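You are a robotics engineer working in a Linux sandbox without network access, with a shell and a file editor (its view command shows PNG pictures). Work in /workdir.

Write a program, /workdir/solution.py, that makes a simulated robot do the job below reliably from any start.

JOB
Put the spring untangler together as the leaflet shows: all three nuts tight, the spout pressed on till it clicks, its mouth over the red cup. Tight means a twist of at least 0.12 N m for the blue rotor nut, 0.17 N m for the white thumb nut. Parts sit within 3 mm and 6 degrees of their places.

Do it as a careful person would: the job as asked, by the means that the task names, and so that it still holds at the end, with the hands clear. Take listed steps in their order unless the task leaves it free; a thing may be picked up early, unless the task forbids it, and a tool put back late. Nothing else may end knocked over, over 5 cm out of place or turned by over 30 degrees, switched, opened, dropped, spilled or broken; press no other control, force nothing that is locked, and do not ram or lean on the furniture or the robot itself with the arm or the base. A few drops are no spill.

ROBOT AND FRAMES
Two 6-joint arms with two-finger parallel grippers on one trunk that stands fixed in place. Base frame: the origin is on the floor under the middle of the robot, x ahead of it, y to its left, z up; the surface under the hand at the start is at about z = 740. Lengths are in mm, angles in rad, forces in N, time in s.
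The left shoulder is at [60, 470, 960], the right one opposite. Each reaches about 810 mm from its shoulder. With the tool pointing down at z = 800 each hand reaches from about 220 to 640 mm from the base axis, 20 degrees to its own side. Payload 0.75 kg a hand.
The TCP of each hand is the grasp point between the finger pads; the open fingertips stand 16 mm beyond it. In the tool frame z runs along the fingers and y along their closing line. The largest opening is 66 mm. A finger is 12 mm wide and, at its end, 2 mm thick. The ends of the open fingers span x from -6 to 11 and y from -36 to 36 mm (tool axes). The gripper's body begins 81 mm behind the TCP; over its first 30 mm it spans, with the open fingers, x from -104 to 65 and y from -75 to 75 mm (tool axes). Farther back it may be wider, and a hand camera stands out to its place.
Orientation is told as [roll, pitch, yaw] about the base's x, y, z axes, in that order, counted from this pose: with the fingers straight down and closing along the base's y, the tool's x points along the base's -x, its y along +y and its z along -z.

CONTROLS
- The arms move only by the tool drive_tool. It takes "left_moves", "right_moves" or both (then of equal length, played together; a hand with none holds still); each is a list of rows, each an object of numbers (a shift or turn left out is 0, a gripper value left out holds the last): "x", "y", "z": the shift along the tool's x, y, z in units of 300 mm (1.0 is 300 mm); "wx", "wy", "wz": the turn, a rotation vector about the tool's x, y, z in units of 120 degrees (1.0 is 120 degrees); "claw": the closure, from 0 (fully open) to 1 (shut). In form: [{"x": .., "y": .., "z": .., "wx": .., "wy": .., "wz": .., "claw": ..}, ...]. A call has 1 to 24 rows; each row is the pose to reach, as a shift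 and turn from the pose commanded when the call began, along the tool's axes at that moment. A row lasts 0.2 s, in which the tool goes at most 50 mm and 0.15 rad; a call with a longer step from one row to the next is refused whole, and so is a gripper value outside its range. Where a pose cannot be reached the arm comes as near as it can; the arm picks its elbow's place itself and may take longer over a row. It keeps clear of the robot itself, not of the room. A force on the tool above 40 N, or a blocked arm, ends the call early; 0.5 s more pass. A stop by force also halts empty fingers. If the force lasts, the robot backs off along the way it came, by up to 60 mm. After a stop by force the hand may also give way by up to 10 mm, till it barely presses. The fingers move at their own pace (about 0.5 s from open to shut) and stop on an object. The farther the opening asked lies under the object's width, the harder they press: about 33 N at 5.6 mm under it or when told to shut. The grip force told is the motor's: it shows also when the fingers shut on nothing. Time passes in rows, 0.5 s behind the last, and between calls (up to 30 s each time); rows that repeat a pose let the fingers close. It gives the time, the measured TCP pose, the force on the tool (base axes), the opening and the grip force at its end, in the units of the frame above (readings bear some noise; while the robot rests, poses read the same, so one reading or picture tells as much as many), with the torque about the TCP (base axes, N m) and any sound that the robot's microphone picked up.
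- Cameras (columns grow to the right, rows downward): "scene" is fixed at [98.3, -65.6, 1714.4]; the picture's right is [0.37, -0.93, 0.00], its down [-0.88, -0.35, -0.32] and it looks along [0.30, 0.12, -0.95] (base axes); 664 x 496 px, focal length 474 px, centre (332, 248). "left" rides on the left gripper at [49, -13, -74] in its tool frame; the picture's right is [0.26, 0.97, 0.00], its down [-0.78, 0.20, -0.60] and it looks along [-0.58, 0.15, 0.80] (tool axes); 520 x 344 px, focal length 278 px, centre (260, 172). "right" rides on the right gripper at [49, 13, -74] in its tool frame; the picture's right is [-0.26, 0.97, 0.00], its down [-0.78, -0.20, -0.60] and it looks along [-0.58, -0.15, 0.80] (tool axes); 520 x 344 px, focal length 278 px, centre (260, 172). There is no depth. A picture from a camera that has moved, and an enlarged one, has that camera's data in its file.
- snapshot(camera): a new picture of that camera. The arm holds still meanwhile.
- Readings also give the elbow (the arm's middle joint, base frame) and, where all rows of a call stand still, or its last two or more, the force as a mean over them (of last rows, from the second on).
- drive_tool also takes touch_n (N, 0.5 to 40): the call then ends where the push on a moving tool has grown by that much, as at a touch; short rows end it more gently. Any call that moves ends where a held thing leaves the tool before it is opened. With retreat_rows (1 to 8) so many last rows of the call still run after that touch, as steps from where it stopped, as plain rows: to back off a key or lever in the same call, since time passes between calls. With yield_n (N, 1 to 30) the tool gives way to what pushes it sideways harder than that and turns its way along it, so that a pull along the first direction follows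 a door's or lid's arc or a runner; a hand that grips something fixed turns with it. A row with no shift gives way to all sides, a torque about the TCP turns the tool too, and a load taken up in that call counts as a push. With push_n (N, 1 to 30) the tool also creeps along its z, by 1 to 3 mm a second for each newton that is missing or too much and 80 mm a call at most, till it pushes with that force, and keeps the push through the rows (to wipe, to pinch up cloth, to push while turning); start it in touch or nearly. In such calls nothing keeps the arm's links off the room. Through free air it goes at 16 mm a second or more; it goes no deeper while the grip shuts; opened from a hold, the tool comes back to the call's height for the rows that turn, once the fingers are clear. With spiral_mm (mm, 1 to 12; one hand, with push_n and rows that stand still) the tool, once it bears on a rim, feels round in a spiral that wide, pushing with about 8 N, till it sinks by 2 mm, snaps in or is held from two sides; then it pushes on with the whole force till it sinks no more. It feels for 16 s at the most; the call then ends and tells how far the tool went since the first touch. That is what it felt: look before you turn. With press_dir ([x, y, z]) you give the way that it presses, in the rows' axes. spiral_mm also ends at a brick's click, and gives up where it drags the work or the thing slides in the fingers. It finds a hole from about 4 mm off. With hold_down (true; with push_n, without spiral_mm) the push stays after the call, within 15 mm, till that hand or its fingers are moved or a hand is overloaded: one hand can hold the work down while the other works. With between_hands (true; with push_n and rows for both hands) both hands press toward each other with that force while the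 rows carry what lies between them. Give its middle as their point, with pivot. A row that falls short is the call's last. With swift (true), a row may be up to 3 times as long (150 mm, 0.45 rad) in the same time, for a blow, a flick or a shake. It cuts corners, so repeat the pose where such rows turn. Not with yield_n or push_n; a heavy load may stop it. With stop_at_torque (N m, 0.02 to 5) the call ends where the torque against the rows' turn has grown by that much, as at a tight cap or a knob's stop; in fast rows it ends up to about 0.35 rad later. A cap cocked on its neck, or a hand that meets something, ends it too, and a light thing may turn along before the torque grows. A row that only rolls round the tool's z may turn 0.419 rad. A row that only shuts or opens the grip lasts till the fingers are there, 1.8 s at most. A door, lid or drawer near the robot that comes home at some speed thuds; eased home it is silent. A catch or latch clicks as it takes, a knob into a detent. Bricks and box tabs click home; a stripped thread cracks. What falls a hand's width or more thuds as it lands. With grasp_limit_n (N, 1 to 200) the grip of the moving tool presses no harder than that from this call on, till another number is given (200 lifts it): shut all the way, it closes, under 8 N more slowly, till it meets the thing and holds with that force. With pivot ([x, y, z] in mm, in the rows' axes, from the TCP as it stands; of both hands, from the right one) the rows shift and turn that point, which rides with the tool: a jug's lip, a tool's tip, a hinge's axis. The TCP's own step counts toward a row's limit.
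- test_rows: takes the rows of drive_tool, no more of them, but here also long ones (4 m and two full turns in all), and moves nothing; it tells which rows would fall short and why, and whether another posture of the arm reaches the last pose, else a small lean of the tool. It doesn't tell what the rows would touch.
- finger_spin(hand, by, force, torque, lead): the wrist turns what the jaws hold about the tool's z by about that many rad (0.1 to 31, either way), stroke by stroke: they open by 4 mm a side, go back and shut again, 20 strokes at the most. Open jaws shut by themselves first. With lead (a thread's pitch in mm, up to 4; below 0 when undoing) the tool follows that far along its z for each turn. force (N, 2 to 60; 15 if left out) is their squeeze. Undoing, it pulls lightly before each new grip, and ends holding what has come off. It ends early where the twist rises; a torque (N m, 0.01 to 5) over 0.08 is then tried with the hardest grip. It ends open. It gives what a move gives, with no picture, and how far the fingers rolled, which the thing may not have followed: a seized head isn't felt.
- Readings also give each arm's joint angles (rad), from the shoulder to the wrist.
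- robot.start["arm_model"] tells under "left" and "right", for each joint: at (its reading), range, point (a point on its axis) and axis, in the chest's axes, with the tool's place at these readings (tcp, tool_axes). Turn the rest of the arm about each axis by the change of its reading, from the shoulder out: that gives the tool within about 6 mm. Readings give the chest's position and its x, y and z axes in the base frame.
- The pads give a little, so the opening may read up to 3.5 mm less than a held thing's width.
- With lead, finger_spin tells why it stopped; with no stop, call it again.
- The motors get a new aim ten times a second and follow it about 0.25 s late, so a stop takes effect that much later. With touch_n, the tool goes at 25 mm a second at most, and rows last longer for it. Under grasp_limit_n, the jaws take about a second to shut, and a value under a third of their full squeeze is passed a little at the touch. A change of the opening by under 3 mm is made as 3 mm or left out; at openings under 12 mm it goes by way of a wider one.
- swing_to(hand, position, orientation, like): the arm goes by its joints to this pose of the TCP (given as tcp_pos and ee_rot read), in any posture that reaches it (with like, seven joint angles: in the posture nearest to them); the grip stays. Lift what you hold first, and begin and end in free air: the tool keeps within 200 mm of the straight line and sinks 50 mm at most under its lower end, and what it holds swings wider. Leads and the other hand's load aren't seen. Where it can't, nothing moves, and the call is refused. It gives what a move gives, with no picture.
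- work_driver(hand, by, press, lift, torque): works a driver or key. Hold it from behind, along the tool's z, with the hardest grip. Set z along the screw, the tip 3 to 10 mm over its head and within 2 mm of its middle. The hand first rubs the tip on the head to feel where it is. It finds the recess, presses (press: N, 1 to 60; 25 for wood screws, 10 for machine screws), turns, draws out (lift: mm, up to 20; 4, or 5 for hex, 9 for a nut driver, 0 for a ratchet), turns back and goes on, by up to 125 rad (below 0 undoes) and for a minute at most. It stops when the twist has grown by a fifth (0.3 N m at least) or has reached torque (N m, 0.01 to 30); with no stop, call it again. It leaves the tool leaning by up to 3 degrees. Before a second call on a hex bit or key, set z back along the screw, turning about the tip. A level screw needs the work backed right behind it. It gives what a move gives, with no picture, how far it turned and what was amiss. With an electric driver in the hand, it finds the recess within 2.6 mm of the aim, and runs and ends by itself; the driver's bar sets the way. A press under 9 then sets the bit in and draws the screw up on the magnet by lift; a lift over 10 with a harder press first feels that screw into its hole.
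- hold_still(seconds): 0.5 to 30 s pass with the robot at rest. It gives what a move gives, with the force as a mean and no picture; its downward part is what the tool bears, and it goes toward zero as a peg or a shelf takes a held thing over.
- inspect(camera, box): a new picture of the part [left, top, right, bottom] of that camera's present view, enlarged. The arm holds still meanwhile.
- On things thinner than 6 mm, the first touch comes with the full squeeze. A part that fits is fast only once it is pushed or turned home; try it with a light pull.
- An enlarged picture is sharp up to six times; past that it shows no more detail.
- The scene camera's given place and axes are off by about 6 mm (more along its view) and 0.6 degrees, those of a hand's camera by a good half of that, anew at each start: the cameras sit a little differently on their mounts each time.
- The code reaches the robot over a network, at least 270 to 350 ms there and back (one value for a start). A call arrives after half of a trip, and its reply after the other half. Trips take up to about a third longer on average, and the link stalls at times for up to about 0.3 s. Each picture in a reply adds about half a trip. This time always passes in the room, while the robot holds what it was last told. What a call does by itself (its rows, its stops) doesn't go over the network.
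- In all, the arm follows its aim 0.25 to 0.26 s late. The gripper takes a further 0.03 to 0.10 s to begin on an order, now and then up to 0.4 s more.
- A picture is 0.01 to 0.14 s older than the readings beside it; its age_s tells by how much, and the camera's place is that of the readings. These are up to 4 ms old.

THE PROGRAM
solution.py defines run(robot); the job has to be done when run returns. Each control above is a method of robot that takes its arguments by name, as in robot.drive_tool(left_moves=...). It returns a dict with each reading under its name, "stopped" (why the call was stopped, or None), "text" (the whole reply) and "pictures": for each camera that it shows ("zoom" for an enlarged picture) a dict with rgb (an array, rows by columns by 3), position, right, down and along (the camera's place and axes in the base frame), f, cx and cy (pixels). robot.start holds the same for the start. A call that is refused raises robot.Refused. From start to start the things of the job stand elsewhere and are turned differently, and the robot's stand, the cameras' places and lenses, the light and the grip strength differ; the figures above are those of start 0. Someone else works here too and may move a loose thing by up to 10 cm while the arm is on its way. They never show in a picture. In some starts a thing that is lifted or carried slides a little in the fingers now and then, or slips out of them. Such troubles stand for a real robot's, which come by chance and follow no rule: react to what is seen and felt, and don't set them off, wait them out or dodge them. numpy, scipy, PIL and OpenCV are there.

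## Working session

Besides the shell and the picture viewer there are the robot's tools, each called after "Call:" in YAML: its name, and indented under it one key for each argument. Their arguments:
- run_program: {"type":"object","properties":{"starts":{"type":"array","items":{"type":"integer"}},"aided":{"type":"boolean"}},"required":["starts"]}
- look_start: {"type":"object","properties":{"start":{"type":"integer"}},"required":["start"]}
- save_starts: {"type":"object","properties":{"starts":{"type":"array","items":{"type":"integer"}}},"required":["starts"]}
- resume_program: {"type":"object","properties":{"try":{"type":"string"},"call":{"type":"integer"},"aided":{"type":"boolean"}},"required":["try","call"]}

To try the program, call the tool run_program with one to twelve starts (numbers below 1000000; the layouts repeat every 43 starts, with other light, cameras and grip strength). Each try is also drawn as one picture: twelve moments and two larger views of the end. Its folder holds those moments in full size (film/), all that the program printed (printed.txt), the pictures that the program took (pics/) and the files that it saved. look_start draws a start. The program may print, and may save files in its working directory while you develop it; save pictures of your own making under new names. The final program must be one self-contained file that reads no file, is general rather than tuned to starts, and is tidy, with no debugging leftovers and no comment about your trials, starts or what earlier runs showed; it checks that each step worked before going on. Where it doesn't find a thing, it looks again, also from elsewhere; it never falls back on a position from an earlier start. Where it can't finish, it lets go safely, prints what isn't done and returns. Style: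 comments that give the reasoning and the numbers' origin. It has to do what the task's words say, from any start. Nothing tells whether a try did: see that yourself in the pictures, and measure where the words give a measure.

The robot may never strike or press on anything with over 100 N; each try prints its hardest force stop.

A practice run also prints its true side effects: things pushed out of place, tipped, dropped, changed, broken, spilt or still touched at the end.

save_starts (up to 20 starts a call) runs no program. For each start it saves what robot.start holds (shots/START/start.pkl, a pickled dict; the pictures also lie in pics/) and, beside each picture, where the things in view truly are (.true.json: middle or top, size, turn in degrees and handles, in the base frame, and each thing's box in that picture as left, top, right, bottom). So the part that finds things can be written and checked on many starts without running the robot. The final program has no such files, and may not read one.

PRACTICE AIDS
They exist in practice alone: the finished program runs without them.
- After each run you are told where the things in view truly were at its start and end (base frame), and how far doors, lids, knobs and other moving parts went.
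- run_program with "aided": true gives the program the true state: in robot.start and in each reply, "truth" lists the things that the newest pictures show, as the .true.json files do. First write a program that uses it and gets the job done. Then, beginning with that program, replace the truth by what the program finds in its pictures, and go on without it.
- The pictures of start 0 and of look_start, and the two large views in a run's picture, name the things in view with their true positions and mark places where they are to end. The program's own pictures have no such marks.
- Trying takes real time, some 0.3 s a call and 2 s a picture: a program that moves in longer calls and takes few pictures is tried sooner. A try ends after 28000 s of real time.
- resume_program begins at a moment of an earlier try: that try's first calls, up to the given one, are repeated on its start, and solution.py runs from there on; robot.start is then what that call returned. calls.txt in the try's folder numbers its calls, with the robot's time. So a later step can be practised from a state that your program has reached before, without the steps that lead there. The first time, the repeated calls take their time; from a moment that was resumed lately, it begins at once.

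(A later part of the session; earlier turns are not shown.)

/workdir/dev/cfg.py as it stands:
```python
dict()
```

```bash
cd /workdir && cat src/70_fitting.py
```

```text
# ----------------------------------------------------------------------------- fitting the parts

# Farthest from a shoulder, along the table, that the upright tool works over the rods' tips.
UPRIGHT_REACH = 552.0
# The task asks for 0.12 and 0.17 N m; the rest is margin for what the wrist's reading is off.
TWIST = {"blue nut": 0.22, "white nut": 0.27}
# A nut slides down its rod to this height over its seat; there the thread, of 1 mm pitch, takes it.
THREAD, PITCH = 5.8, 1.0
# A nut is spun by its upper half, since the hand sinks a little with the strokes.
SPIN_HEIGHT = 2.5
# How far over its seat a part is brought before it is turned or pressed home.
STAND_OFF = {"blue nut": THREAD, "white nut": THREAD, "spout": 4.0}
# Where a part is tried, round the place that the pictures give for it.
PECKS = [np.zeros(3)] * 4 + [rz(2.4 * k) @ (0.7 + 0.1 * k, 0, 0) for k in range(8)]
RIM = np.vstack([np.linspace((*a, 0), (*b, 0), 20) for a, b in zip(PLATE, np.roll(PLATE, 1, 0))])


def overreach(B):
    """How far the places that need an upright tool lie beyond the nearer arm's reach."""
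    places = apply(B, [(0, ROD_Y, 0), (0, -ROD_Y, 0), (SPIGOT_X, 0, 0), (0, 0, 0)])[:, :2]
    far = np.min([np.linalg.norm(places - at[:2], axis=1) for at in SHOULDER.values()], axis=0)
    return far.max() - UPRIGHT_REACH


def drawn(B, x, shift, swerve=0.0):
    """The base after its point (x, 0) has been drawn by a short shift. It swivels like a trailer:
    its friction centres on the plate's middle and resists turning as if it acted 100 mm from
    there, or about twice as far where the pads' friction on the wide dish adds to it."""
    lever = (x - PLATE[:, 0].mean()) * B[:3, 0]
    yaw = yaw_of(B) + swerve + np.cross(lever, shift)[2] / (lever @ lever + (100 + x) ** 2)
    return flat(*(apply(B, (x, 0, 0)) + shift)[:2], yaw, B[2, 3]) @ pose((-x, 0, 0))


def too_near(distances, passing, final):
    """Whether the plate's rim (a row for each pose) comes nearer than this, and than it is now."""
    now, *later = distances.min(1)
    return min(later) < min(passing, now - 1) or later[-1] < min(final, now - 1)


class Fitter(Hands):
    """The things that are done to the base."""

    # Drawing the base into reach.

    def plan_drag(self, stuck):
        """The grip and the course that disturb the fewest parts, and none that is `stuck`.

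        The arms are ten times softer across their reach than along it, so the base is drawn
        roughly toward the shoulder.
        """
        B, loose = self.base.T, [p for p in self.loose() if p not in stuck]
        fixed = self.clutter.space(self.room([self.base, *loose]).points)
        others = [(p, cKDTree(apply(p.T, skin(p.name))[:, :2])) for p in loose]
        fitted = [apply(B @ A, shape.skin()) for shape, A in self.body(self.base)[1:]]
        grips, plans = self.grips(self.base, B, self.room([self.base], fitted), lift=0), []
        for arm, x in {(grip.arm, grip.hold.contact[0]): 0 for grip in grips}:
            inward = unit((SHOULDER[arm.hand] - apply(B, (x, 0, 0))) * (1, 1, 0))
            for aside, length in product(range(-45, 46, 5), range(20, 300, 10)):
                course, count = [B], length // 35 + 1
                for _ in range(count):
                    course.append(drawn(course[-1], x, rz(aside * DEG) @ inward * length / count))
                rims, over = np.array([apply(A, RIM) for A in course]), overreach(course[-1])
                if (not -50 < over < max(-10, overreach(B) - 30)
                        or too_near(fixed[self.clutter.cells(rims)], 14, 14)):
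                    continue
                blockers = [p for p, tree in others if too_near(tree.query(rims[..., :2])[0], 10, 18)]
                # A course that gets it only part of the way is a last resort.
                cost = (len(blockers) + length / 120 + over / 50 + (aside / 35) ** 2 + (aside / 32) ** 6
                        + abs(yaw_of(inv(B) @ course[-1])) + (over >= -10) * (8 + over / 10))
                plans.append((cost, arm, x, course, blockers))
        itself, best = Room(apply(B, skin("base")), *fitted), (np.inf, None, [], [])
        for cost, arm, x, course, blockers in sorted(plans, key=lambda plan: plan[0]):
            room = self.room([self.base, *blockers]) if cost < best[0] else None
            way = unit(apply(course[-1] - B, (x, 0, 0)))
            for grip in [g for g in grips if g.arm is arm and g.hold.contact[0] == x]:
                # A pull across the pads is held by their shape, one along them by friction only.
                total = cost + 1.2 * (1 - (way @ (B @ grip.G)[:3, 1]) ** 2)
                if total + 0.3 * grip.cost >= best[0]:
                    continue
                tools = [(pose(apply(A - B, (x, 0, 0))) @ B @ grip.G, A) for A in course[1:]]
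                tools.append((backed(tools[-1][0], HOVER), course[-1]))
                worst, cloud = max(strain(arm, T)[0] for T, _ in tools), gripper(grip.hold.opening)
                total += 0.3 * max(worst, grip.cost)
                if total < best[0] and all(
                        room.clearance(T, cloud) > 6 and itself.clearance(B @ inv(A) @ T, cloud) > 3
                        for T, A in tools):
                    best = total, grip, course, blockers
        if best[1] is None:
            raise Trouble("there is no way to draw the base into reach")
        return best[1:]

    def drag(self, grip):
        """The base weighs more than a hand may lift, but it slides with about 12 N. It is drawn
        along its course a little at a time, for as long as it follows and its way is clear."""
        arm, x, course = grip.arm, grip.hold.contact[0], self.course
        self.reach_for(self.base, grip)
        self.close(arm, self.base, grip.hold)
        space = self.clutter.space(self.room([self.base]).points)
        start, pin, trim = arm.tool(), apply(self.base.T, (x, 0, 0)), np.zeros(3)
        pull = 11 * unit(apply(course[-1] - course[0], (x, 0, 0))) + 3 * UP
        for goal in course[1:]:
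            B, target = self.base.T, apply(goal, (x, 0, 0))
            # With each step it swivels by up to 5 degrees more or less than foreseen.
            ahead = [drawn(B, x, t * (target - apply(B, (x, 0, 0))), t * swerve * DEG)
                     for swerve, t in product((-5, 5), (0.5, 1))]
            rims = np.array([apply(A, RIM) for A in (B, *ahead)])
            q = arm.joints(pose((target - pin + trim) * (1, 1, 0)) @ start, arm.q)
            if q is None or goal is not course[1] and too_near(space[self.clutter.cells(rims)], 3, 3):
                break
            lead = arm.pushing(pull, q - arm.q) - arm.q + sag(arm.q)
            stopped = arm.ease_to(q - sag(q) + lead)["stopped"]
            held = pin + (arm.tool() - start)[:3, 3]
            trim = np.clip(trim + 0.7 * (target - held), -12, 12)      # the soft arm gives way
            self.base.T = drawn(B, x, held - apply(B, (x, 0, 0)))
            seen = not stopped and self.look_at_base(arm, 4.0)
            log("  drawn", (inv(goal) @ self.base.T)[:2, 3], yaw_of(inv(goal) @ self.base.T) / DEG, held - apply(self.base.T, (x, 0, 0)), arm.force, seen)  #DEV
            if not seen or norm((held - apply(self.base.T, (x, 0, 0)))[:2]) > 6:
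                break
        arm.relax()
        arm.open_to(grip.hold.opening)
        self.back_off(arm)
        self.find_base(arm)

    def hemmed_in(self):
        """The loose parts that no hand could get at once the untangler stands beside them."""
        return [p for p in self.loose() if norm((p.T - self.site())[:2, 3]) < 230
                and not self.graspable(p, self.later_room(p, self.parts))]

    def draw_base_near(self):
        self.free_hands()
        stuck = []
        for _ in range(14):
            self.course = []
            if overreach(self.base.T) < 0:
                for part in self.hemmed_in():
                    self.free_and_move(part)
                return
            grip, self.course, blockers = self.plan_drag(stuck)
            for part in blockers:
                if not self.free_and_move(part):
                    stuck.append(part)
                    break
            else:
                for part in self.hemmed_in():
                    self.free_and_move(part)
                log(f"  drawing the base by {(self.site() - self.base.T)[:2, 3].round()} mm with "
                    f"the {grip.arm.hand} hand")
                self.drag(grip)
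                stuck = []
        raise Trouble("the base doesn't come into reach")

    # Putting a part on.

    def placings(self, part):
        """The grips with which a part can be put in its place."""
        holds = [hold for hold in usable_holds(part.name) if hold.fits]
        grips = self.grips(part, self.base.T @ part.place, self.room([part]), holds, part.turns,
                           part.hover)
        # The camera looks to one side of its fingers. It should see the part, and the base past it.
        T = raised(self.base.T @ part.place, part.hover)
        for grip in grips:
            lens = copy(self.rig.lenses[grip.arm.hand])
            lens.pose = T @ grip.G @ grip.arm.mount()
            grip.cost += 2 * (middle_of(part.name, inv(grip.G))[1] * MIRROR[grip.arm.hand] > 10)
            grip.cost += 2 * (len(Sight(lens, self.body(self.base), self.base.T,
                                        [(part.shape, T)]).points) < 110)
        return grips

    def fetch(self, part):
        """Gets the part into a hand that can fit it; returns that arm."""
        for _ in range(7):
            placings, arm = self.placings(part), self.holder(part)
            costs = {(grip.arm, grip.hold): grip.cost for grip in placings}
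            if not placings:
                raise Trouble(f"no hand can get to the place of the {part.name}")
            if arm and (arm, part.hold) in costs:
                return arm
            if arm:
                self.hand_over(part, arm, placings)
                continue
            self.uncover(part)
            grips = self.grips(part, part.T, self.room([part]))
            ways = [(grip.cost + costs.get((grip.arm, grip.hold), np.inf), grip) for grip in grips]
            # The spout lies on its side, so it has to change hands to be held from above.
            if part.name == "spout":
                ways += [(grip.cost + self.meeting(grip, placings)[0], grip) for grip in grips[:30]]
            cost, grip = min(ways, key=lambda way: way[0], default=(np.inf, None))
            if cost < np.inf:
                self.pick_up(part, grip)
            elif not (self.shift(part, self.takers(part)) or self.make_room(part)
                      or self.shift(part, [])):
                self.doubt_place(part)
                raise Trouble(f"no hand can get at the {part.name}")
        raise Trouble(f"the {part.name} doesn't get to a hand that can fit it")

    def put_on(self, part, arm):
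        """Brings the held part over its place and lowers it there.

        The hand strays by up to 1.5 mm on its way down, more than the holes allow. So where the
        part comes to rest too high, it is lifted a little and tried again, later also round about.
        """
        T = self.carried(part, self.grip_of(arm), self.base.T @ part.place, self.room(), part.turns,
                         part.hover)
        if T is None:
            self.put_away(arm, self.takers(part))
            raise Trouble(f"the {part.name} lay badly in the fingers")
        part.place, depth = inv(self.base.T) @ T, STAND_OFF.get(part.name, 0.0)

        def tool(height, aside=np.zeros(3)):
            return pose(aside + height * UP) @ self.base.T @ part.place @ inv(arm.holding[1])

        def off():
            return gap(self.base.T @ part.place, arm.tool() @ arm.holding[1])
        self.travel(arm, tool(part.hover))
        if not self.look_at_base(arm, 1.0):
            self.find_base(arm)
            self.travel(arm, tool(part.hover))
        self.measure_held(arm)
        rest, inside, self.rig.clicked = part.entry, 0, False
        for k, aside in enumerate(PECKS):
            self.slide(arm, tool(rest + 6), speed=6.0)
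            if k % 3 == 0:
                self.measure_held(arm)
                self.look_at_base(arm, 1.0)
            arm.home_in(tool(rest + 2.5, aside), arm.holding[1][:3, 3], across=0.5, height=1.5,
                        degrees=1.2, tries=10)
            if arm.dip(off()[2] - max(rest - 3, depth + 1)):
                self.lower(arm, tool(depth))
                self.measure_held(arm)                # it may have given way in the fingers
            straight = norm(off()[:2]) < 3.5 and norm(off()[3:5]) < 6 * DEG
            rest = min(off()[2], part.entry + 2) if straight else part.entry
            log("  peck", k, off() / ([1] * 3 + [DEG] * 3))  #DEV
            # Heights are measured to about 2 mm, so one that keeps coming up gets more leeway.
            if self.rig.clicked or straight and rest < depth + 2.2 + min(inside, 2):
                return
            inside += rest < part.entry - 4
        raise Trouble(f"the {part.name} doesn't go on")

    def press_home(self, part, arm):
        """Presses straight down, harder and harder, until it clicks."""
        for force in range(8, 50, 4):
            if self.rig.clicked or arm.ease_to(arm.pushing(-force * UP))["stopped"]:
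                break
            log("  press", force, arm.force, gap(self.base.T @ part.place, arm.tool() @ arm.holding[1]))  #DEV
        arm.relax()
        if not self.rig.clicked:
            raise Trouble(f"the {part.name} hasn't clicked")
        part.tight = True

    def seat(self, part, arm, shift=1.5, degrees=2.5):
        """How a fitted part sits, as a six-vector from its place; None if it doesn't show."""
        place = self.base.T @ part.place
        cov = spinless(part, spread([shift, shift, 3.0], degrees))
        found = self.close_view(arm.hand, part, raised(place, max(part.height, 0)), cov, 12)[1]
        log("  seat", part.name, found.edges, found.paint, found.count, gap(place, found.T) / ([1] * 3 + [DEG] * 3))  #DEV
        return gap(place, found.T) if found.count >= 20 and found.edges > 0.42 else None

    def confirm(self, part, arm):
        """Sees that a part sits within the task's 3 mm and 6 degrees. One view can mislead, so
        it takes three against it before the part counts as loose again."""
        seats = []
        for k in range(3):
            if k:
                self.look_from_above(arm, apply(self.base.T, part.place[:3, 3]))
            self.check_base(arm, 1.0)
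            seat = self.seat(part, arm)
            if seat is not None:
                if norm(seat[:3] - max(part.height, 0) * UP) < 2.6 and norm(seat[3:]) < 5 * DEG:
                    return
                seats.append(seat)
        if part.tight:                                # pulling at it would only lift the base
            if seats:
                self.doubts.add(f"the {part.name} is fast, but looks off its place")
            return
        part.fitted, part.astray = False, True
        part.T = self.base.T @ part.place @ nudge(np.median(seats, axis=0)) if seats else None
        if seats or not self.search([part]):
            raise Trouble(f"the {part.name} doesn't sit right")
        part.fitted = True
        self.doubts.add(f"the {part.name} was felt to go on, but doesn't show")

    # Nuts.

    def spinning(self, part):
        """The tool's pose for turning a nut on its rod."""
        return raised(self.base.T @ part.place, max(part.height, 0) + SPIN_HEIGHT) @ part.hold.G

    def take_nut(self, part):
        """Puts the open fingers round a nut that is on its rod; returns the arm."""
        holds = [hold for hold in HOLDS[part.name] if hold.fits]
        grips = self.grips(part, self.base.T @ part.place, self.room([part]), holds)
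        if not grips:
            raise Trouble(f"no hand can get to the {part.name}")
        arm, part.hold = grips[0].arm, grips[0].hold.slid(grips[0].G)
        arm.open_to(part.hold.opening, grasp_limit_n=200)
        self.travel(arm, backed(self.spinning(part), HOVER - 12))
        if not self.look_at_base(arm, 2.0):
            self.find_base(arm)
            self.travel(arm, backed(self.spinning(part), HOVER - 12))
        # Counted turns tell its height better than a picture, unless it hasn't followed them.
        seat = self.seat(part, arm, shift=0.5, degrees=0.3)
        if seat is not None and abs(seat[2] - part.height) > 3:
            part.height = float(np.clip(seat[2], 0, THREAD))
        self.slide(arm, backed(self.spinning(part), 18))
        arm.home_in(backed(self.spinning(part), 18), across=2, height=4, degrees=1.5)
        self.slide(arm, self.spinning(part), speed=5.0)
        arm.relax()
        return arm

    def centre_on(self, part, arm):
        """Sets the wrist's axis on the rod's, as it drifts a little with every stroke."""
        R, before = arm.tool()[:3, :3], arm.aim
        lag = np.clip(arm.q - arm.aim - sag(arm.q), -STICKING, STICKING)
        arm.home_in(pose(self.spinning(part)[:3, 3], turn(np.cross(R[:, 2], -UP)) @ R), (0, 0, 10),
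                    across=1.0, height=1.8, degrees=1.5, tries=8)
        if arm.aim is not before:                     # the next stroke will shake the joints loose
            arm.ease_to(arm.q - sag(arm.q) - lag)

    def stroke(self, part, arm):
        """The wrist's angles between which the fingers, opened round a nut, keep clear."""
        points = self.room([part]).points
        room = Room(points[points[:, 2] > arm.tool()[2, 3] - FINGER_TIP + 6])
        angles = np.arange(-2.8, 2.81, 0.1)
        cloud = gripper(part.hold.width + 6)
        clear = np.array([room.clearance(arm.tool(np.r_[arm.q[:5], a]), cloud) for a in angles])
        runs, _ = ndimage.label(clear > min(8.0, clear.max() - 1))
        run = runs[np.argmin(np.where(runs > 0, abs(angles - arm.q[5]), np.inf))]
        # After three quarters of a turn each new grip centres the hand across the last one.
        return angles[runs == run][:48][[0, -1]][::MIRROR[arm.hand]]

    def tighten(self, part, arm, last):
        """Turns on slowly with the hardest grip. Tells whether the twist has stopped the wrist
        twice running before it got to `last`."""
        way, stops = MIRROR[arm.hand], 0
        arm.open_to(0, grasp_limit_n=200)
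        while stops < 2 and way * (last - arm.q[5]) > 0.15:
            arm.roll_to(arm.q[5])                     # the stop counts from the twist at the start
            before = arm.q[5]
            reply = arm.roll_to(before + way * min(way * (last - before), 0.8), step=0.035,
                                stop_at_torque=TWIST[part.name])
            stops = stops + 1 if "torque" in (reply["stopped"] or "") else 0
            log("  tighten", round(abs(arm.q[5] - before), 2), stops, arm.opening)  #DEV
            if reply["stopped"] and not stops:
                raise Trouble(f"the {arm.hand} arm was stopped: {reply['stopped']}")
        return stops == 2

    def screw(self, part, stop_short=0.0):
        """Turns a nut down, stroke by stroke, until it is tight or `stop_short` over its seat."""
        if part.tight or stop_short and part.height < stop_short + 0.1:
            return
        arm = self.take_nut(part)
        self.centre_on(part, arm)
        first, last = self.stroke(part, arm)
        way, opening, seated = MIRROR[arm.hand], part.hold.width + 6, False
        log("  stroke", arm.hand, first, last)  #DEV
        while not part.tight and (not stop_short or part.height > stop_short + 0.1):
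            if part.height < -4:
                raise Trouble(f"the {part.name} turns without getting tight")
            # The closed fingers follow the nut; if they end up off its place, the base has crept.
            crept = norm((arm.tool() - self.spinning(part))[:2, 3]) > 1.2
            self.checked(arm, arm.roll_to(first, opening))
            if crept:
                self.look_at_base(arm, 1.0)
            self.centre_on(part, arm)
            if not stop_short and (seated or part.height < 0.3):
                part.tight = self.tighten(part, arm, last)
            else:
                # A light grip slips at about 0.2 N m, so a late stop does the thread no harm.
                angle = min(abs(last - first), (part.height - stop_short) * 2 * PI / PITCH)
                reply = arm.roll_to(first + way * angle, 0, 0.4 if part.height > 1.3 else 0.2,
                                    grasp_limit_n=15, stop_at_torque=0.1)
                seated = bool(reply["stopped"]) and part.height < 2.5
            part.height -= PITCH * max(abs(arm.q[5] - first), 0.6) / (2 * PI)
            log("  turned", round(part.height, 2), seated, crept, arm.opening, (arm.tool() - self.spinning(part))[:3, 3])  #DEV
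            if abs(arm.opening - part.hold.width) > 3.5:
                raise Trouble(f"the fingers have lost the {part.name}")
        arm.open_to(opening, grasp_limit_n=200)
        self.back_off(arm)
        if part.tight:
            part.height = 0.0
            self.confirm(part, arm)
```

```bash
cd /workdir && cat src/80_job.py; cat dev/debug.py; cat dev/full.py; cat build.sh
```

```text
# ------------------------------------------------------------------------------------- the job

class Job(Fitter):
    """The leaflet's steps, and what is done when one goes wrong."""

    def steps(self):
        rotor, blue, drum, lid, white, twin, cup, spout, funnel = self.parts
        # One white nut alone would tip the lid, so the first waits just over its seat.
        return [("calibrate the cameras on the base", self.calibrate),
                ("find the parts", self.survey),
                ("draw the base into reach", self.draw_base_near),
                ("put the rotor on", lambda: self.add(rotor)),
                ("screw the blue nut tight", lambda: self.add_nut(blue)),
                ("put the drum on", lambda: self.add(drum)),
                ("put the lid on", lambda: self.add(lid)),
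                ("run the first white nut down", lambda: self.add_nut(white, 0.6)),
                ("screw the second white nut tight", lambda: self.add_nut(twin)),
                ("screw the first white nut tight", lambda: self.add_nut(white)),
                ("put the cup in its dish", lambda: self.add(cup)),
                ("press the spout on", lambda: self.add(spout)),
                ("put the funnel in its socket", lambda: self.add(funnel)),
                ("look the work over", self.look_over)]

    def survey(self):
        for part in self.search([self.board, *self.parts]):
            log(f"  the {part.name} doesn't show yet")

    def add(self, part):
        """Fits a part, unless that is done, and sees that it sits right."""
        arm = self.takers(part)[0]
        self.free_hands(but=part)
        if not part.fitted:
            self.choose(part)
            if not self.placings(part):
                self.draw_base_near()
            arm = self.fetch(part)
            self.put_on(part, arm)
            if part.name == "spout":
                self.press_home(part, arm)
            part.fitted, part.height = True, THREAD * (part.name in TWIST)
            self.let_go(arm)
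            self.back_off(arm)
        self.confirm(part, arm)

    def add_nut(self, part, stop_short=0.0):
        if not part.fitted:
            self.add(part)
        self.free_hands()
        self.screw(part, stop_short)

    def choose(self, part):
        """Makes sure that the part's whereabouts are known; of two alike, it gets the handier."""
        if self.holder(part):
            return
        shoulder = SHOULDER[self.takers(part)[0].hand]
        alike = [p for p in self.loose() if p.name == part.name]
        if alike:
            nearest = min(alike, key=lambda p: norm(p.T[:3, 3] - shoulder))
            part.T, nearest.T = nearest.T, part.T
        elif self.search([part]):
            raise Trouble(f"the {part.name} is nowhere to be seen")

    def look_over(self):
        """The parts that a later step might have brushed against."""
        for part in self.parts[-3:]:
            self.add(part)

    def withdraw(self, arm):
        """Gets a hand out of whatever it is in or on."""
        room, cloud = self.room(extra=[self.outline(self.other(arm))]), self.load(arm)
        if min(room.clearance(arm.tool(), cloud), above_table(arm.tool(), cloud)) > 15:
            return
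        arm.relax()
        if arm.holding:
            self.lift(arm, 32)
        else:
            arm.open_to(arm.opening + 8, grasp_limit_n=200)
            self.back_off(arm)

    def recover(self, afresh):
        """Frees the hands, with `afresh` also of what they hold, and takes stock."""
        self.course = []
        for arm in sorted(self.arms.values(), key=lambda arm: bool(arm.holding)):
            self.withdraw(arm)
            if arm.holding and afresh:
                self.put_away(arm, self.takers(arm.holding[0]))
            if not arm.holding:
                self.park(arm)
        if self.calibrated:
            self.review()

    def review(self):
        """Something has moved, so other things may have, too."""
        lost = [p for p in self.parts if not p.fitted and not self.holder(p) and p.T is None]
        due = next((p for p in self.parts if not p.fitted), None)
        known = [self.base, *self.loose()]
        if due in lost and due.astray:
            self.search_on_top(due)
            lost = [p for p in lost if p.T is None]
        for arm in self.arms.values():
            self.park(arm)
        unseen = [p for p in known if not convincing(
            p.name, self.close_view("scene", p, p.T, resting(p, p.T, 1.0), 12)[1])]
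        for part in unseen:                           # it may only be hidden from the scene camera
            arm = self.watcher(part.T[:3, 3])
            if part is self.base:
                self.find_base(arm)
            else:
                self.look_from_above(arm, middle_of(part.name, part.T))
                lost += [part] * (not self.update(arm, part, 3.0))
        self.search(lost)

    def persist(self, step):
        for attempt in range(6):
            try:
                if attempt:
                    self.recover(afresh=attempt % 2 == 0)
                step()
                return True
            except Trouble as trouble:
                log(f"  {trouble}")
        return False

    def leave(self):
        """Sets down what is still held and takes the hands away."""
        for arm in sorted(self.arms.values(), key=lambda arm: bool(arm.holding)):
            for move in (self.withdraw, lambda arm: arm.holding and self.put_away(arm, []), self.park):
                try:
                    move(arm)
                except Trouble as trouble:
                    log(f"  {trouble}")


def run(robot):
    job = Job(robot)
    steps = job.steps()
    while steps:
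        log(steps[0][0])
        if not job.persist(steps[0][1]):
            break
        steps.pop(0)
    job.leave()
    for doubt in sorted(job.doubts):
        log("In doubt:", doubt)
    log("Not done: " + "; ".join(title for title, _ in steps) if steps else "All steps are done.")


# ============================================================ development only
import pickle, time, os, sys, traceback
np.set_printoptions(suppress=True, linewidth=200, precision=2)
NAMES = {'untangler base': 'base', 'orange rotor': 'rotor', 'clear drum': 'drum', 'black drum lid': 'lid', 'red catch cup': 'cup',
         'yellow funnel': 'funnel', 'blue rotor nut': 'blue nut', 'white thumb nut': 'white nut', 'grey outlet spout': 'spout', 'peg board': 'board'}
DBG = dict(n=0, truth=[], fits=0, t=0, trace=open('trace.txt', 'w'), t0=time.time(), rec=[])
def tr(*a): print('[%d]' % DBG['n'], *a, file=DBG['trace'], flush=True)
def log(*a):
    tr('#', *a); line = '[%d t%.0f] ' % (DBG['n'], DBG['t']) + ' '.join(map(str, a)); open('log.txt', 'a').write(line + '\n')
    if str(a[0]).startswith(('END', 'Traceback')): print(line, flush=True)
_call = Rig.call
def call(self, name, **k):
    r = _call(self, name, **k); DBG['n'] += 1; DBG['t'] = r.get('t', DBG['t'])
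    if r.get('truth'): DBG['truth'] = r['truth']
    for h, a in self.arms.items():
        if h + '_moves' in k or k.get('hand') == h:
            T = a.tool(); tr(name[:5], h[0], len(k.get(h + '_moves', [])), T[:3, 3].round(1), 'F', a.force, 'M', a.torque, 'o', a.opening, r.get(h + '_finger_force'),
                             {x: y for x, y in k.items() if 'moves' not in x} or '', r['stopped'] or '')
    head = r['text'].split('\nt:')[0] if not r['text'].startswith('t:') else ''
    extra = [l for l in r['text'].split('\n') if not l.startswith(('t:', 'left', 'right', 'chest', 'truth', 'taken')) and 'times;' not in l and l.strip()]
    if extra and name not in ('snapshot', 'inspect'): tr('   TEXT', ' | '.join(extra)[:600])
    return r
Rig.call = call
_fit = fit
def fit(pictures, body, prior, cov, others=(), **k):
    t0 = time.time(); f = _fit(pictures, body, prior, cov, others, **k); p = pictures[0]
    name = next((n for n, s in SHAPES.items() if s is body[0][0]), 'fingers')
    if DBG.get('quiet'): return f
    g = gap(prior, f.T); DBG['fits'] += 1
    tr('   fit', name, p.camera, 'f%d' % p.f, 'e%.2f p%.2f a%.2f n%d' % (f.edges, f.paint, f.all_round, f.count), g[:3], g[3:] / DEG, f.T[:3, 3], '%.1fs' % (time.time() - t0))
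    im = p.rgb.copy()
    for u in Sight(p, body, f.T, others).uv.round().astype(int): im[u[1], u[0]] = (255, 0, 255)
    os.makedirs('fits', exist_ok=True); cv2.imwrite('fits/%04d_%s.jpg' % (DBG['n'], name.replace(' ', '')), im[..., ::-1], [1, 92])
    if DBG.get('keep') and name not in ('fingers',):
        import copy; q = copy.copy(p); q.cache = {}; nm = {id(s): n for n, s in SHAPES.items()}
        q = dict(q.__dict__); q['blinds'] = [(nm.get(id(s), p.opening), A) for s, A in p.blinds]
        DBG['rec'].append((DBG['n'], name, q, [(nm[id(s)], A) for s, A in body], f.T, prior, cov, [(nm[id(s)], A) for s, A in others]))
    return f
def true_pose(t):
    name = NAMES[t['name']]; R = rz(t['yaw'] * DEG)
    if name == 'base': return pose(np.array([*t['centre'][:2], 740]) - R @ [34, 0, 0], R)
    return pose((*t['centre'][:2], t['foot_top_z'][0]), R)
def show_truth(job, *names):
    ts = [t for t in DBG['truth'] if t['name'] in NAMES]; b = [t for t in ts if NAMES[t['name']] == 'base']
    for t in ts:
        if NAMES[t['name']] in names and b: log('   TRUE', NAMES[t['name']], apply(inv(true_pose(b[0])), t['centre']).round(1), 'tilt', t['tilt'], 'z', np.array(t['foot_top_z']) - 740, 'yaw', t['yaw'] - b[0]['yaw'])
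def stub_survey(job):
    for arm in job.arms.values(): arm.follow(np.linspace(arm.q, arm.joints(PARKED[arm.hand]), 8)[1:])
    p = job.rig.snapshot('scene'); truth = [t for t in DBG['truth'] if t['name'] in NAMES]; job.clutter.carve(p)
    job.base.T = true_pose([t for t in truth if NAMES[t['name']] == 'base'][0]); B0 = job.base.T
    z = job.rig.close_up('scene', apply(B0, skin('base')[::50]), 20)
    f = fit([z], alone('base'), B0, seen_from(z.told, B0, 6, .6) + spread(1, 1)); job.clutter.explain(apply(B0, skin('base')))
    wide = job.calibrate([(z, inv(z.pose) @ f.T, f.information)]); job.rig.place(p); job.clutter = Clutter()
    for w in [p] + wide: job.clutter.carve(w); w.cache.clear()
    E = job.base.T @ inv(B0)
    for t in truth:
        if NAMES[t['name']] in ('base', 'spout'): continue
        part = next(q for q in job.parts + [job.board] if q.name == NAMES[t['name']] and q.T is None); part.T = levelled(part.name, E @ true_pose(t))
    for q, T in job.things(): job.clutter.explain(apply(T, skin(q.name)))
def draw_map(job, name):
    im = np.zeros((620, 1120, 3), np.uint8); P = job.room().points; P = P[np.argsort(P[:, 2])]
    u, v = (520 - P[:, 1]).astype(int).clip(0, 1117), (760 - P[:, 0]).astype(int).clip(0, 617)
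    c = cv2.applyColorMap(((P[:, 2] - 740).clip(0, 255)).astype(np.uint8)[:, None], cv2.COLORMAP_TURBO)[:, 0]
    for a, b in product((0, 1, 2), repeat=2): im[v + a, u + b] = c
    E = job.clutter.xy[abs(job.clutter.inland()) < 2.6]; im[(760 - E[:, 0]).astype(int).clip(0, 617), (520 - E[:, 1]).astype(int).clip(0, 1117)] = 255
    cv2.imwrite(name, im)
def finish():
    if DBG['rec']: pickle.dump(DBG['rec'], open('fits.pkl', 'wb'))
class _P(pickle.Pickler):
    def persistent_id(self, o):
        if o is DBG.get('robot'): return ('robot',)
        if isinstance(o, type) and globals().get(o.__name__) is o and o.__module__ == Job.__module__: return ('g', o.__name__)
        if isinstance(o, Shape): return next((('shape', n) for n, s in SHAPES.items() if s is o), None)
        if isinstance(o, Hold): return next((('hold', n, i) for n, hs in HOLDS.items() for i, h in enumerate(hs) if h is o), None)
class _U(pickle.Unpickler):
    def persistent_load(self, k):
        return DBG['robot'] if k[0] == 'robot' else globals()[k[1]] if k[0] == 'g' else SHAPES[k[1]] if k[0] == 'shape' else HOLDS[k[1]][min(k[2], len(HOLDS[k[1]]) - 1)]
def checkpoint(job):
    DBG['robot'] = job.rig.robot
    for p in list(job.rig.lenses.values()) + list(getattr(job, 'views', [])): p.cache.clear()
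    _P(open('state_%d.pkl' % DBG['n'], 'wb')).dump(job)
def restore(robot, run, n):
    DBG['robot'] = robot; DBG['n'] = n
    return _U(open('/workdir/runs/%s/state_%d.pkl' % (run, n), 'rb')).load()
DBG['homes'] = []
_home, _play = Arm.home_in, Arm.play
def play(self, aims, *a, **k):
    q, aim = self.q.copy(), self.aim.copy(); r = _play(self, aims, *a, **k)
    if DBG.get('homing') is not None: DBG['homing'].append((q, aim, self.aim.copy(), self.q.copy()))
    return r
def home_in(self, T, *a, **k):
    DBG['homing'] = []; ok = _home(self, T, *a, **k)
    DBG['homes'].append((DBG['n'], self.hand, self.joints(T, self.q), ok, a, k, DBG['homing'])); tr('   home', ok, len(DBG['homing'])); DBG['homing'] = None
    pickle.dump(DBG['homes'], open('homes.pkl', 'wb')); return ok
Arm.play, Arm.home_in = play, home_in
DBG['moves'] = []
_follow = Arm.follow
def follow(self, path, *a, **k):
    q0, aim0 = self.q.copy(), self.aim.copy(); r = _follow(self, path, *a, **k)
    DBG['moves'].append((DBG['n'], self.hand, q0, aim0, np.array(path), self.aim.copy(), self.q.copy(), r['stopped'], sys._getframe(1).f_code.co_name, sys._getframe(3).f_code.co_name))
    pickle.dump(DBG['moves'], open('moves.pkl', 'wb')); return r
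Arm.follow = follow
def check_truth(job):
    """Compares the believed poses of the loose parts with the truth."""
    ts = [t for t in DBG['truth'] if t['name'] in NAMES]
    b = [t for t in ts if NAMES[t['name']] == 'base']
    if not b or job.base.T is None: return
    E = job.base.T @ inv(true_pose(b[0])); out = []
    for p in job.loose() + [job.board] * (job.board.T is not None):
        c = [apply(E, t['centre']) for t in ts if NAMES[t['name']] == p.name]
        if c: out.append('%s %.0f/%.0f' % (p.name, min(norm(x - middle_of(p.name, p.T)) for x in c), tilt_of(p.T) / DEG))
    log('   off/tilt:', ', '.join(out))
def go_on(job, first, last=99):
    steps = job.steps(); k = first
    try:
        while k < min(len(steps), last):
            job.next_step = k; checkpoint(job); log('STEP', k, steps[k][0])
            if not job.persist(steps[k][1]): break
            if k == 1: draw_map(job, 'map.png'); check_truth(job)
            k += 1
        job.leave()
    except Exception:
        log(traceback.format_exc()[-1500:])
    log('END at step', k, 'of', len(steps)); finish()
def run(robot):
    cfg = eval(open('/workdir/dev/cfg.py').read())
    for n, drops in cfg.get('drops', {}).items():
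        if cfg.get('resume') or norm(np.subtract(pickle.load(open('/workdir/shots/%d/start.pkl' % n, 'rb'))['left_tcp_pos'], robot.start['left_tcp_pos'])) < 0.5: DBG['drops'] = dict(drops)
    if cfg.get('resume'):
        job = restore(robot, *cfg['resume']); go_on(job, job.next_step, cfg.get('last', 99))
    else: go_on(Job(robot), 0, cfg.get('last', 99))
_put_on = Fitter.put_on
def put_on(self, part, arm):
    if part.name in DBG.get('drops', {}):
        T = self.carried(part, self.grip_of(arm), self.base.T @ part.place, self.room(), part.turns, part.hover)
        at = self.base.T[:3, :3] @ DBG['drops'].pop(part.name)
        self.travel(arm, pose(at * (1, 1, 0)) @ raised(T, part.hover) @ inv(arm.holding[1]))
        self.slide(arm, pose(at) @ raised(T, part.hover) @ inv(arm.holding[1]))
        log('  TEST DROP', part.name); arm.open_to(part.hold.opening, grasp_limit_n=200); self.feel_held(arm, True)
    _put_on(self, part, arm)
Fitter.put_on = put_on
#!/bin/bash
# build.sh [exp file]  -> solution.py (with debug hooks when an experiment is given)
cd /workdir; cat src/*.py > solution.py
if [ -n "$1" ]; then cat dev/debug.py "$@" >> solution.py; fi
python3 -m py_compile solution.py && wc -l solution.py
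```

```bash
cd /workdir && grep -v "  peck\|  seat\|  stroke\|  turned\|  tighten\|  press " runs/037_start65/log.txt | cut -c1-200; ls runs/037_start65 | head -30
```

```text
[0 t0] STEP 0 calibrate the cameras on the base
[97 t161] calibrated on 1 + 16 + 16 views, which miss by 1.1 to 5.1 standard deviations
[98 t161] STEP 1 find the parts
[270 t330] STEP 2 draw the base into reach
[270 t330]   moving the blue nut with the right hand
[291 t377]   moving the white nut with the right hand
[315 t414]   moving the cup with the right hand
[342 t454]   drawing the base by [-131. -100.] mm with the right hand
[362 t481]   drawn [2.62 2.13] -4.589790161511688 [ 1.23 -2.15  0.68] [16.7  9.6 -5.8] True
[366 t486]   drawn [-2.02  8.86] -8.048504694077316 [ 1.37 -5.    0.4 ] [16.7  7.5 -3.6] True
[370 t491]   drawn [-5.09 15.07] -10.871295427875395 [ 1.28 -6.82  0.65] [16.9  9.5 -4.9] True
[377 t503]   drawing the base by [-84. -80.] mm with the right hand
[394 t529]   drawn [ 6.8  -0.78] -2.685144642195918 [ 1.81 -0.5   0.18] [12.7 10.7 -7.7] True
[397 t533]   drawn [3.91 2.68] -3.528437124601179 [ 2.18 -1.44  0.6 ] [15.1 11.7 -6.5] True
[400 t538]   drawn [0.76 4.93] -5.241246280418768 [ 3.25 -2.37  0.91] [12.9 10.2 -7.2] True
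[404 t542]   drawn [-0.25  6.09] -7.4901234972323545 [ 3.86 -3.42  1.04] [14.2 10.2 -6.6] True
[411 t554] STEP 3 put the rotor on
[411 t554]   moving the spout with the left hand
[454 t625]   the right arm can't reach along that line
[540 t771] STEP 4 screw the blue nut tight
[691 t1056] STEP 5 put the drum on
[874 t1280]   the drum doesn't go on
[1087 t1561]   the drum doesn't go on
[1173 t1724] STEP 6 put the lid on
[1173 t1724]   moving the lid with the left hand
[1265 t1873] STEP 7 run the first white nut down
[1367 t2041] STEP 8 screw the second white nut tight
[1467 t2244] STEP 9 screw the first white nut tight
[1500 t2319] STEP 10 put the cup in its dish
[1536 t2369] STEP 11 press the spout on
[1553 t2399]   passing the spout to the right hand
[1604 t2474] STEP 12 put the funnel in its socket
[1604 t2474]   moving the funnel with the right hand
[1622 t2509]   the funnel has slipped out of the fingers
[1738 t2651]   the funnel is nowhere to be seen
[1855 t2822]   the funnel is nowhere to be seen
[1971 t2979]   the funnel is nowhere to be seen
[2088 t3129]   the funnel is nowhere to be seen
[2214 t3315]   the funnel is nowhere to be seen
[2215 t3322] END at step 12 of 14
calls.txt
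film
film.png
fits
homes.pkl
log.txt
map.png
moves.pkl
pics
printed.txt
solution.py
state_0.pkl
state_1173.pkl
state_1265.pkl
state_1367.pkl
state_1467.pkl
state_1500.pkl
state_1536.pkl
state_1604.pkl
state_270.pkl
state_411.pkl
state_540.pkl
state_691.pkl
state_98.pkl
trace.txt
```

```bash
cd /workdir && grep -v "  peck\|  seat\|  stroke\|  turned\|  tighten\|  press " runs/037_start94/log.txt | cut -c1-200
```

```text
[0 t0] STEP 0 calibrate the cameras on the base
[85 t142] calibrated on 1 + 16 + 16 views, which miss by 1.0 to 5.7 standard deviations
[86 t142] STEP 1 find the parts
[163 t224] STEP 2 draw the base into reach
[163 t224]   moving the lid with the left hand
[184 t273]   moving the white nut with the left hand
[210 t318]   moving the spout with the left hand
[239 t368]   drawing the base by [-70.  59.] mm with the left hand
[258 t394]   drawn [5.32 0.14] 6.01847384689408 [ 3.38  1.29 -0.31] [10.4 -7.5 -0.1] True
[262 t399]   drawn [-0.14 -7.67] 9.356702227077625 [ 4.46  4.5  -0.31] [12.  -8.3 -0.2] True
[269 t412] STEP 3 put the rotor on
[307 t474] STEP 4 screw the blue nut tight
[474 t784] STEP 5 put the drum on
[480 t794]   the drum isn't where it was
[547 t888] STEP 6 put the lid on
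[589 t957] STEP 7 run the first white nut down
[682 t1136] STEP 8 screw the second white nut tight
[682 t1136]   moving the white nut with the right hand
[843 t1435] STEP 9 screw the first white nut tight
[871 t1500] STEP 10 put the cup in its dish
[871 t1500]   moving the cup with the left hand
[907 t1569]   moving the cup with the left hand
[932 t1616]   moving the cup with the left hand
[956 t1653]   moving the cup with the left hand
[981 t1692]   moving the cup with the left hand
[1006 t1730]   moving the cup with the left hand
[1031 t1769]   moving the cup with the left hand
[1054 t1805]   the cup doesn't get to a hand that can fit it
[1067 t1825]   moving the cup with the left hand
[1091 t1870]   moving the cup with the left hand
[1115 t1909]   moving the cup with the left hand
[1140 t1947]   moving the cup with the left hand
[1165 t1986]   moving the cup with the left hand
[1187 t2020]   moving the cup with the left hand
[1209 t2056]   moving the cup with the left hand
[1233 t2093]   the cup doesn't get to a hand that can fit it
[1246 t2118]   moving the cup with the left hand
[1276 t2173]   moving the cup with the left hand
[1305 t2216]   moving the cup with the left hand
[1327 t2250]   moving the cup with the left hand
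[1349 t2285]   moving the cup with the left hand
[1371 t2320]   moving the cup with the left hand
[1396 t2358]   moving the cup with the left hand
[1422 t2397]   the cup doesn't get to a hand that can fit it
[1435 t2421]   moving the cup with the left hand
[1461 t2471]   moving the cup with the left hand
[1485 t2510]   moving the cup with the left hand
[1507 t2546]   moving the cup with the left hand
[1531 t2584]   moving the cup with the left hand
[1556 t2622]   moving the cup with the left hand
[1580 t2660]   moving the cup with the left hand
[1585 t2668]   there is no room for the fingers at the cup
[1593 t2682]   moving the cup with the left hand
[1615 t2723]   moving the cup with the left hand
[1637 t2759]   moving the cup with the left hand
[1659 t2795]   moving the cup with the left hand
[1683 t2832]   moving the cup with the left hand
[1709 t2872]   moving the cup with the left hand
[1733 t2911]   moving the cup with the left hand
[1760 t2951]   the cup doesn't get to a hand that can fit it
[1771 t2968]   moving the cup with the left hand
[1794 t3009]   moving the cup with the left hand
[1817 t3045]   moving the cup with the left hand
[1843 t3084]   moving the cup with the left hand
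[1868 t3122]   moving the cup with the left hand
[1892 t3160]   moving the cup with the left hand
[1918 t3199]   moving the cup with the left hand
[1942 t3237]   the cup doesn't get to a hand that can fit it
[1947 t3248] END at step 10 of 14
```

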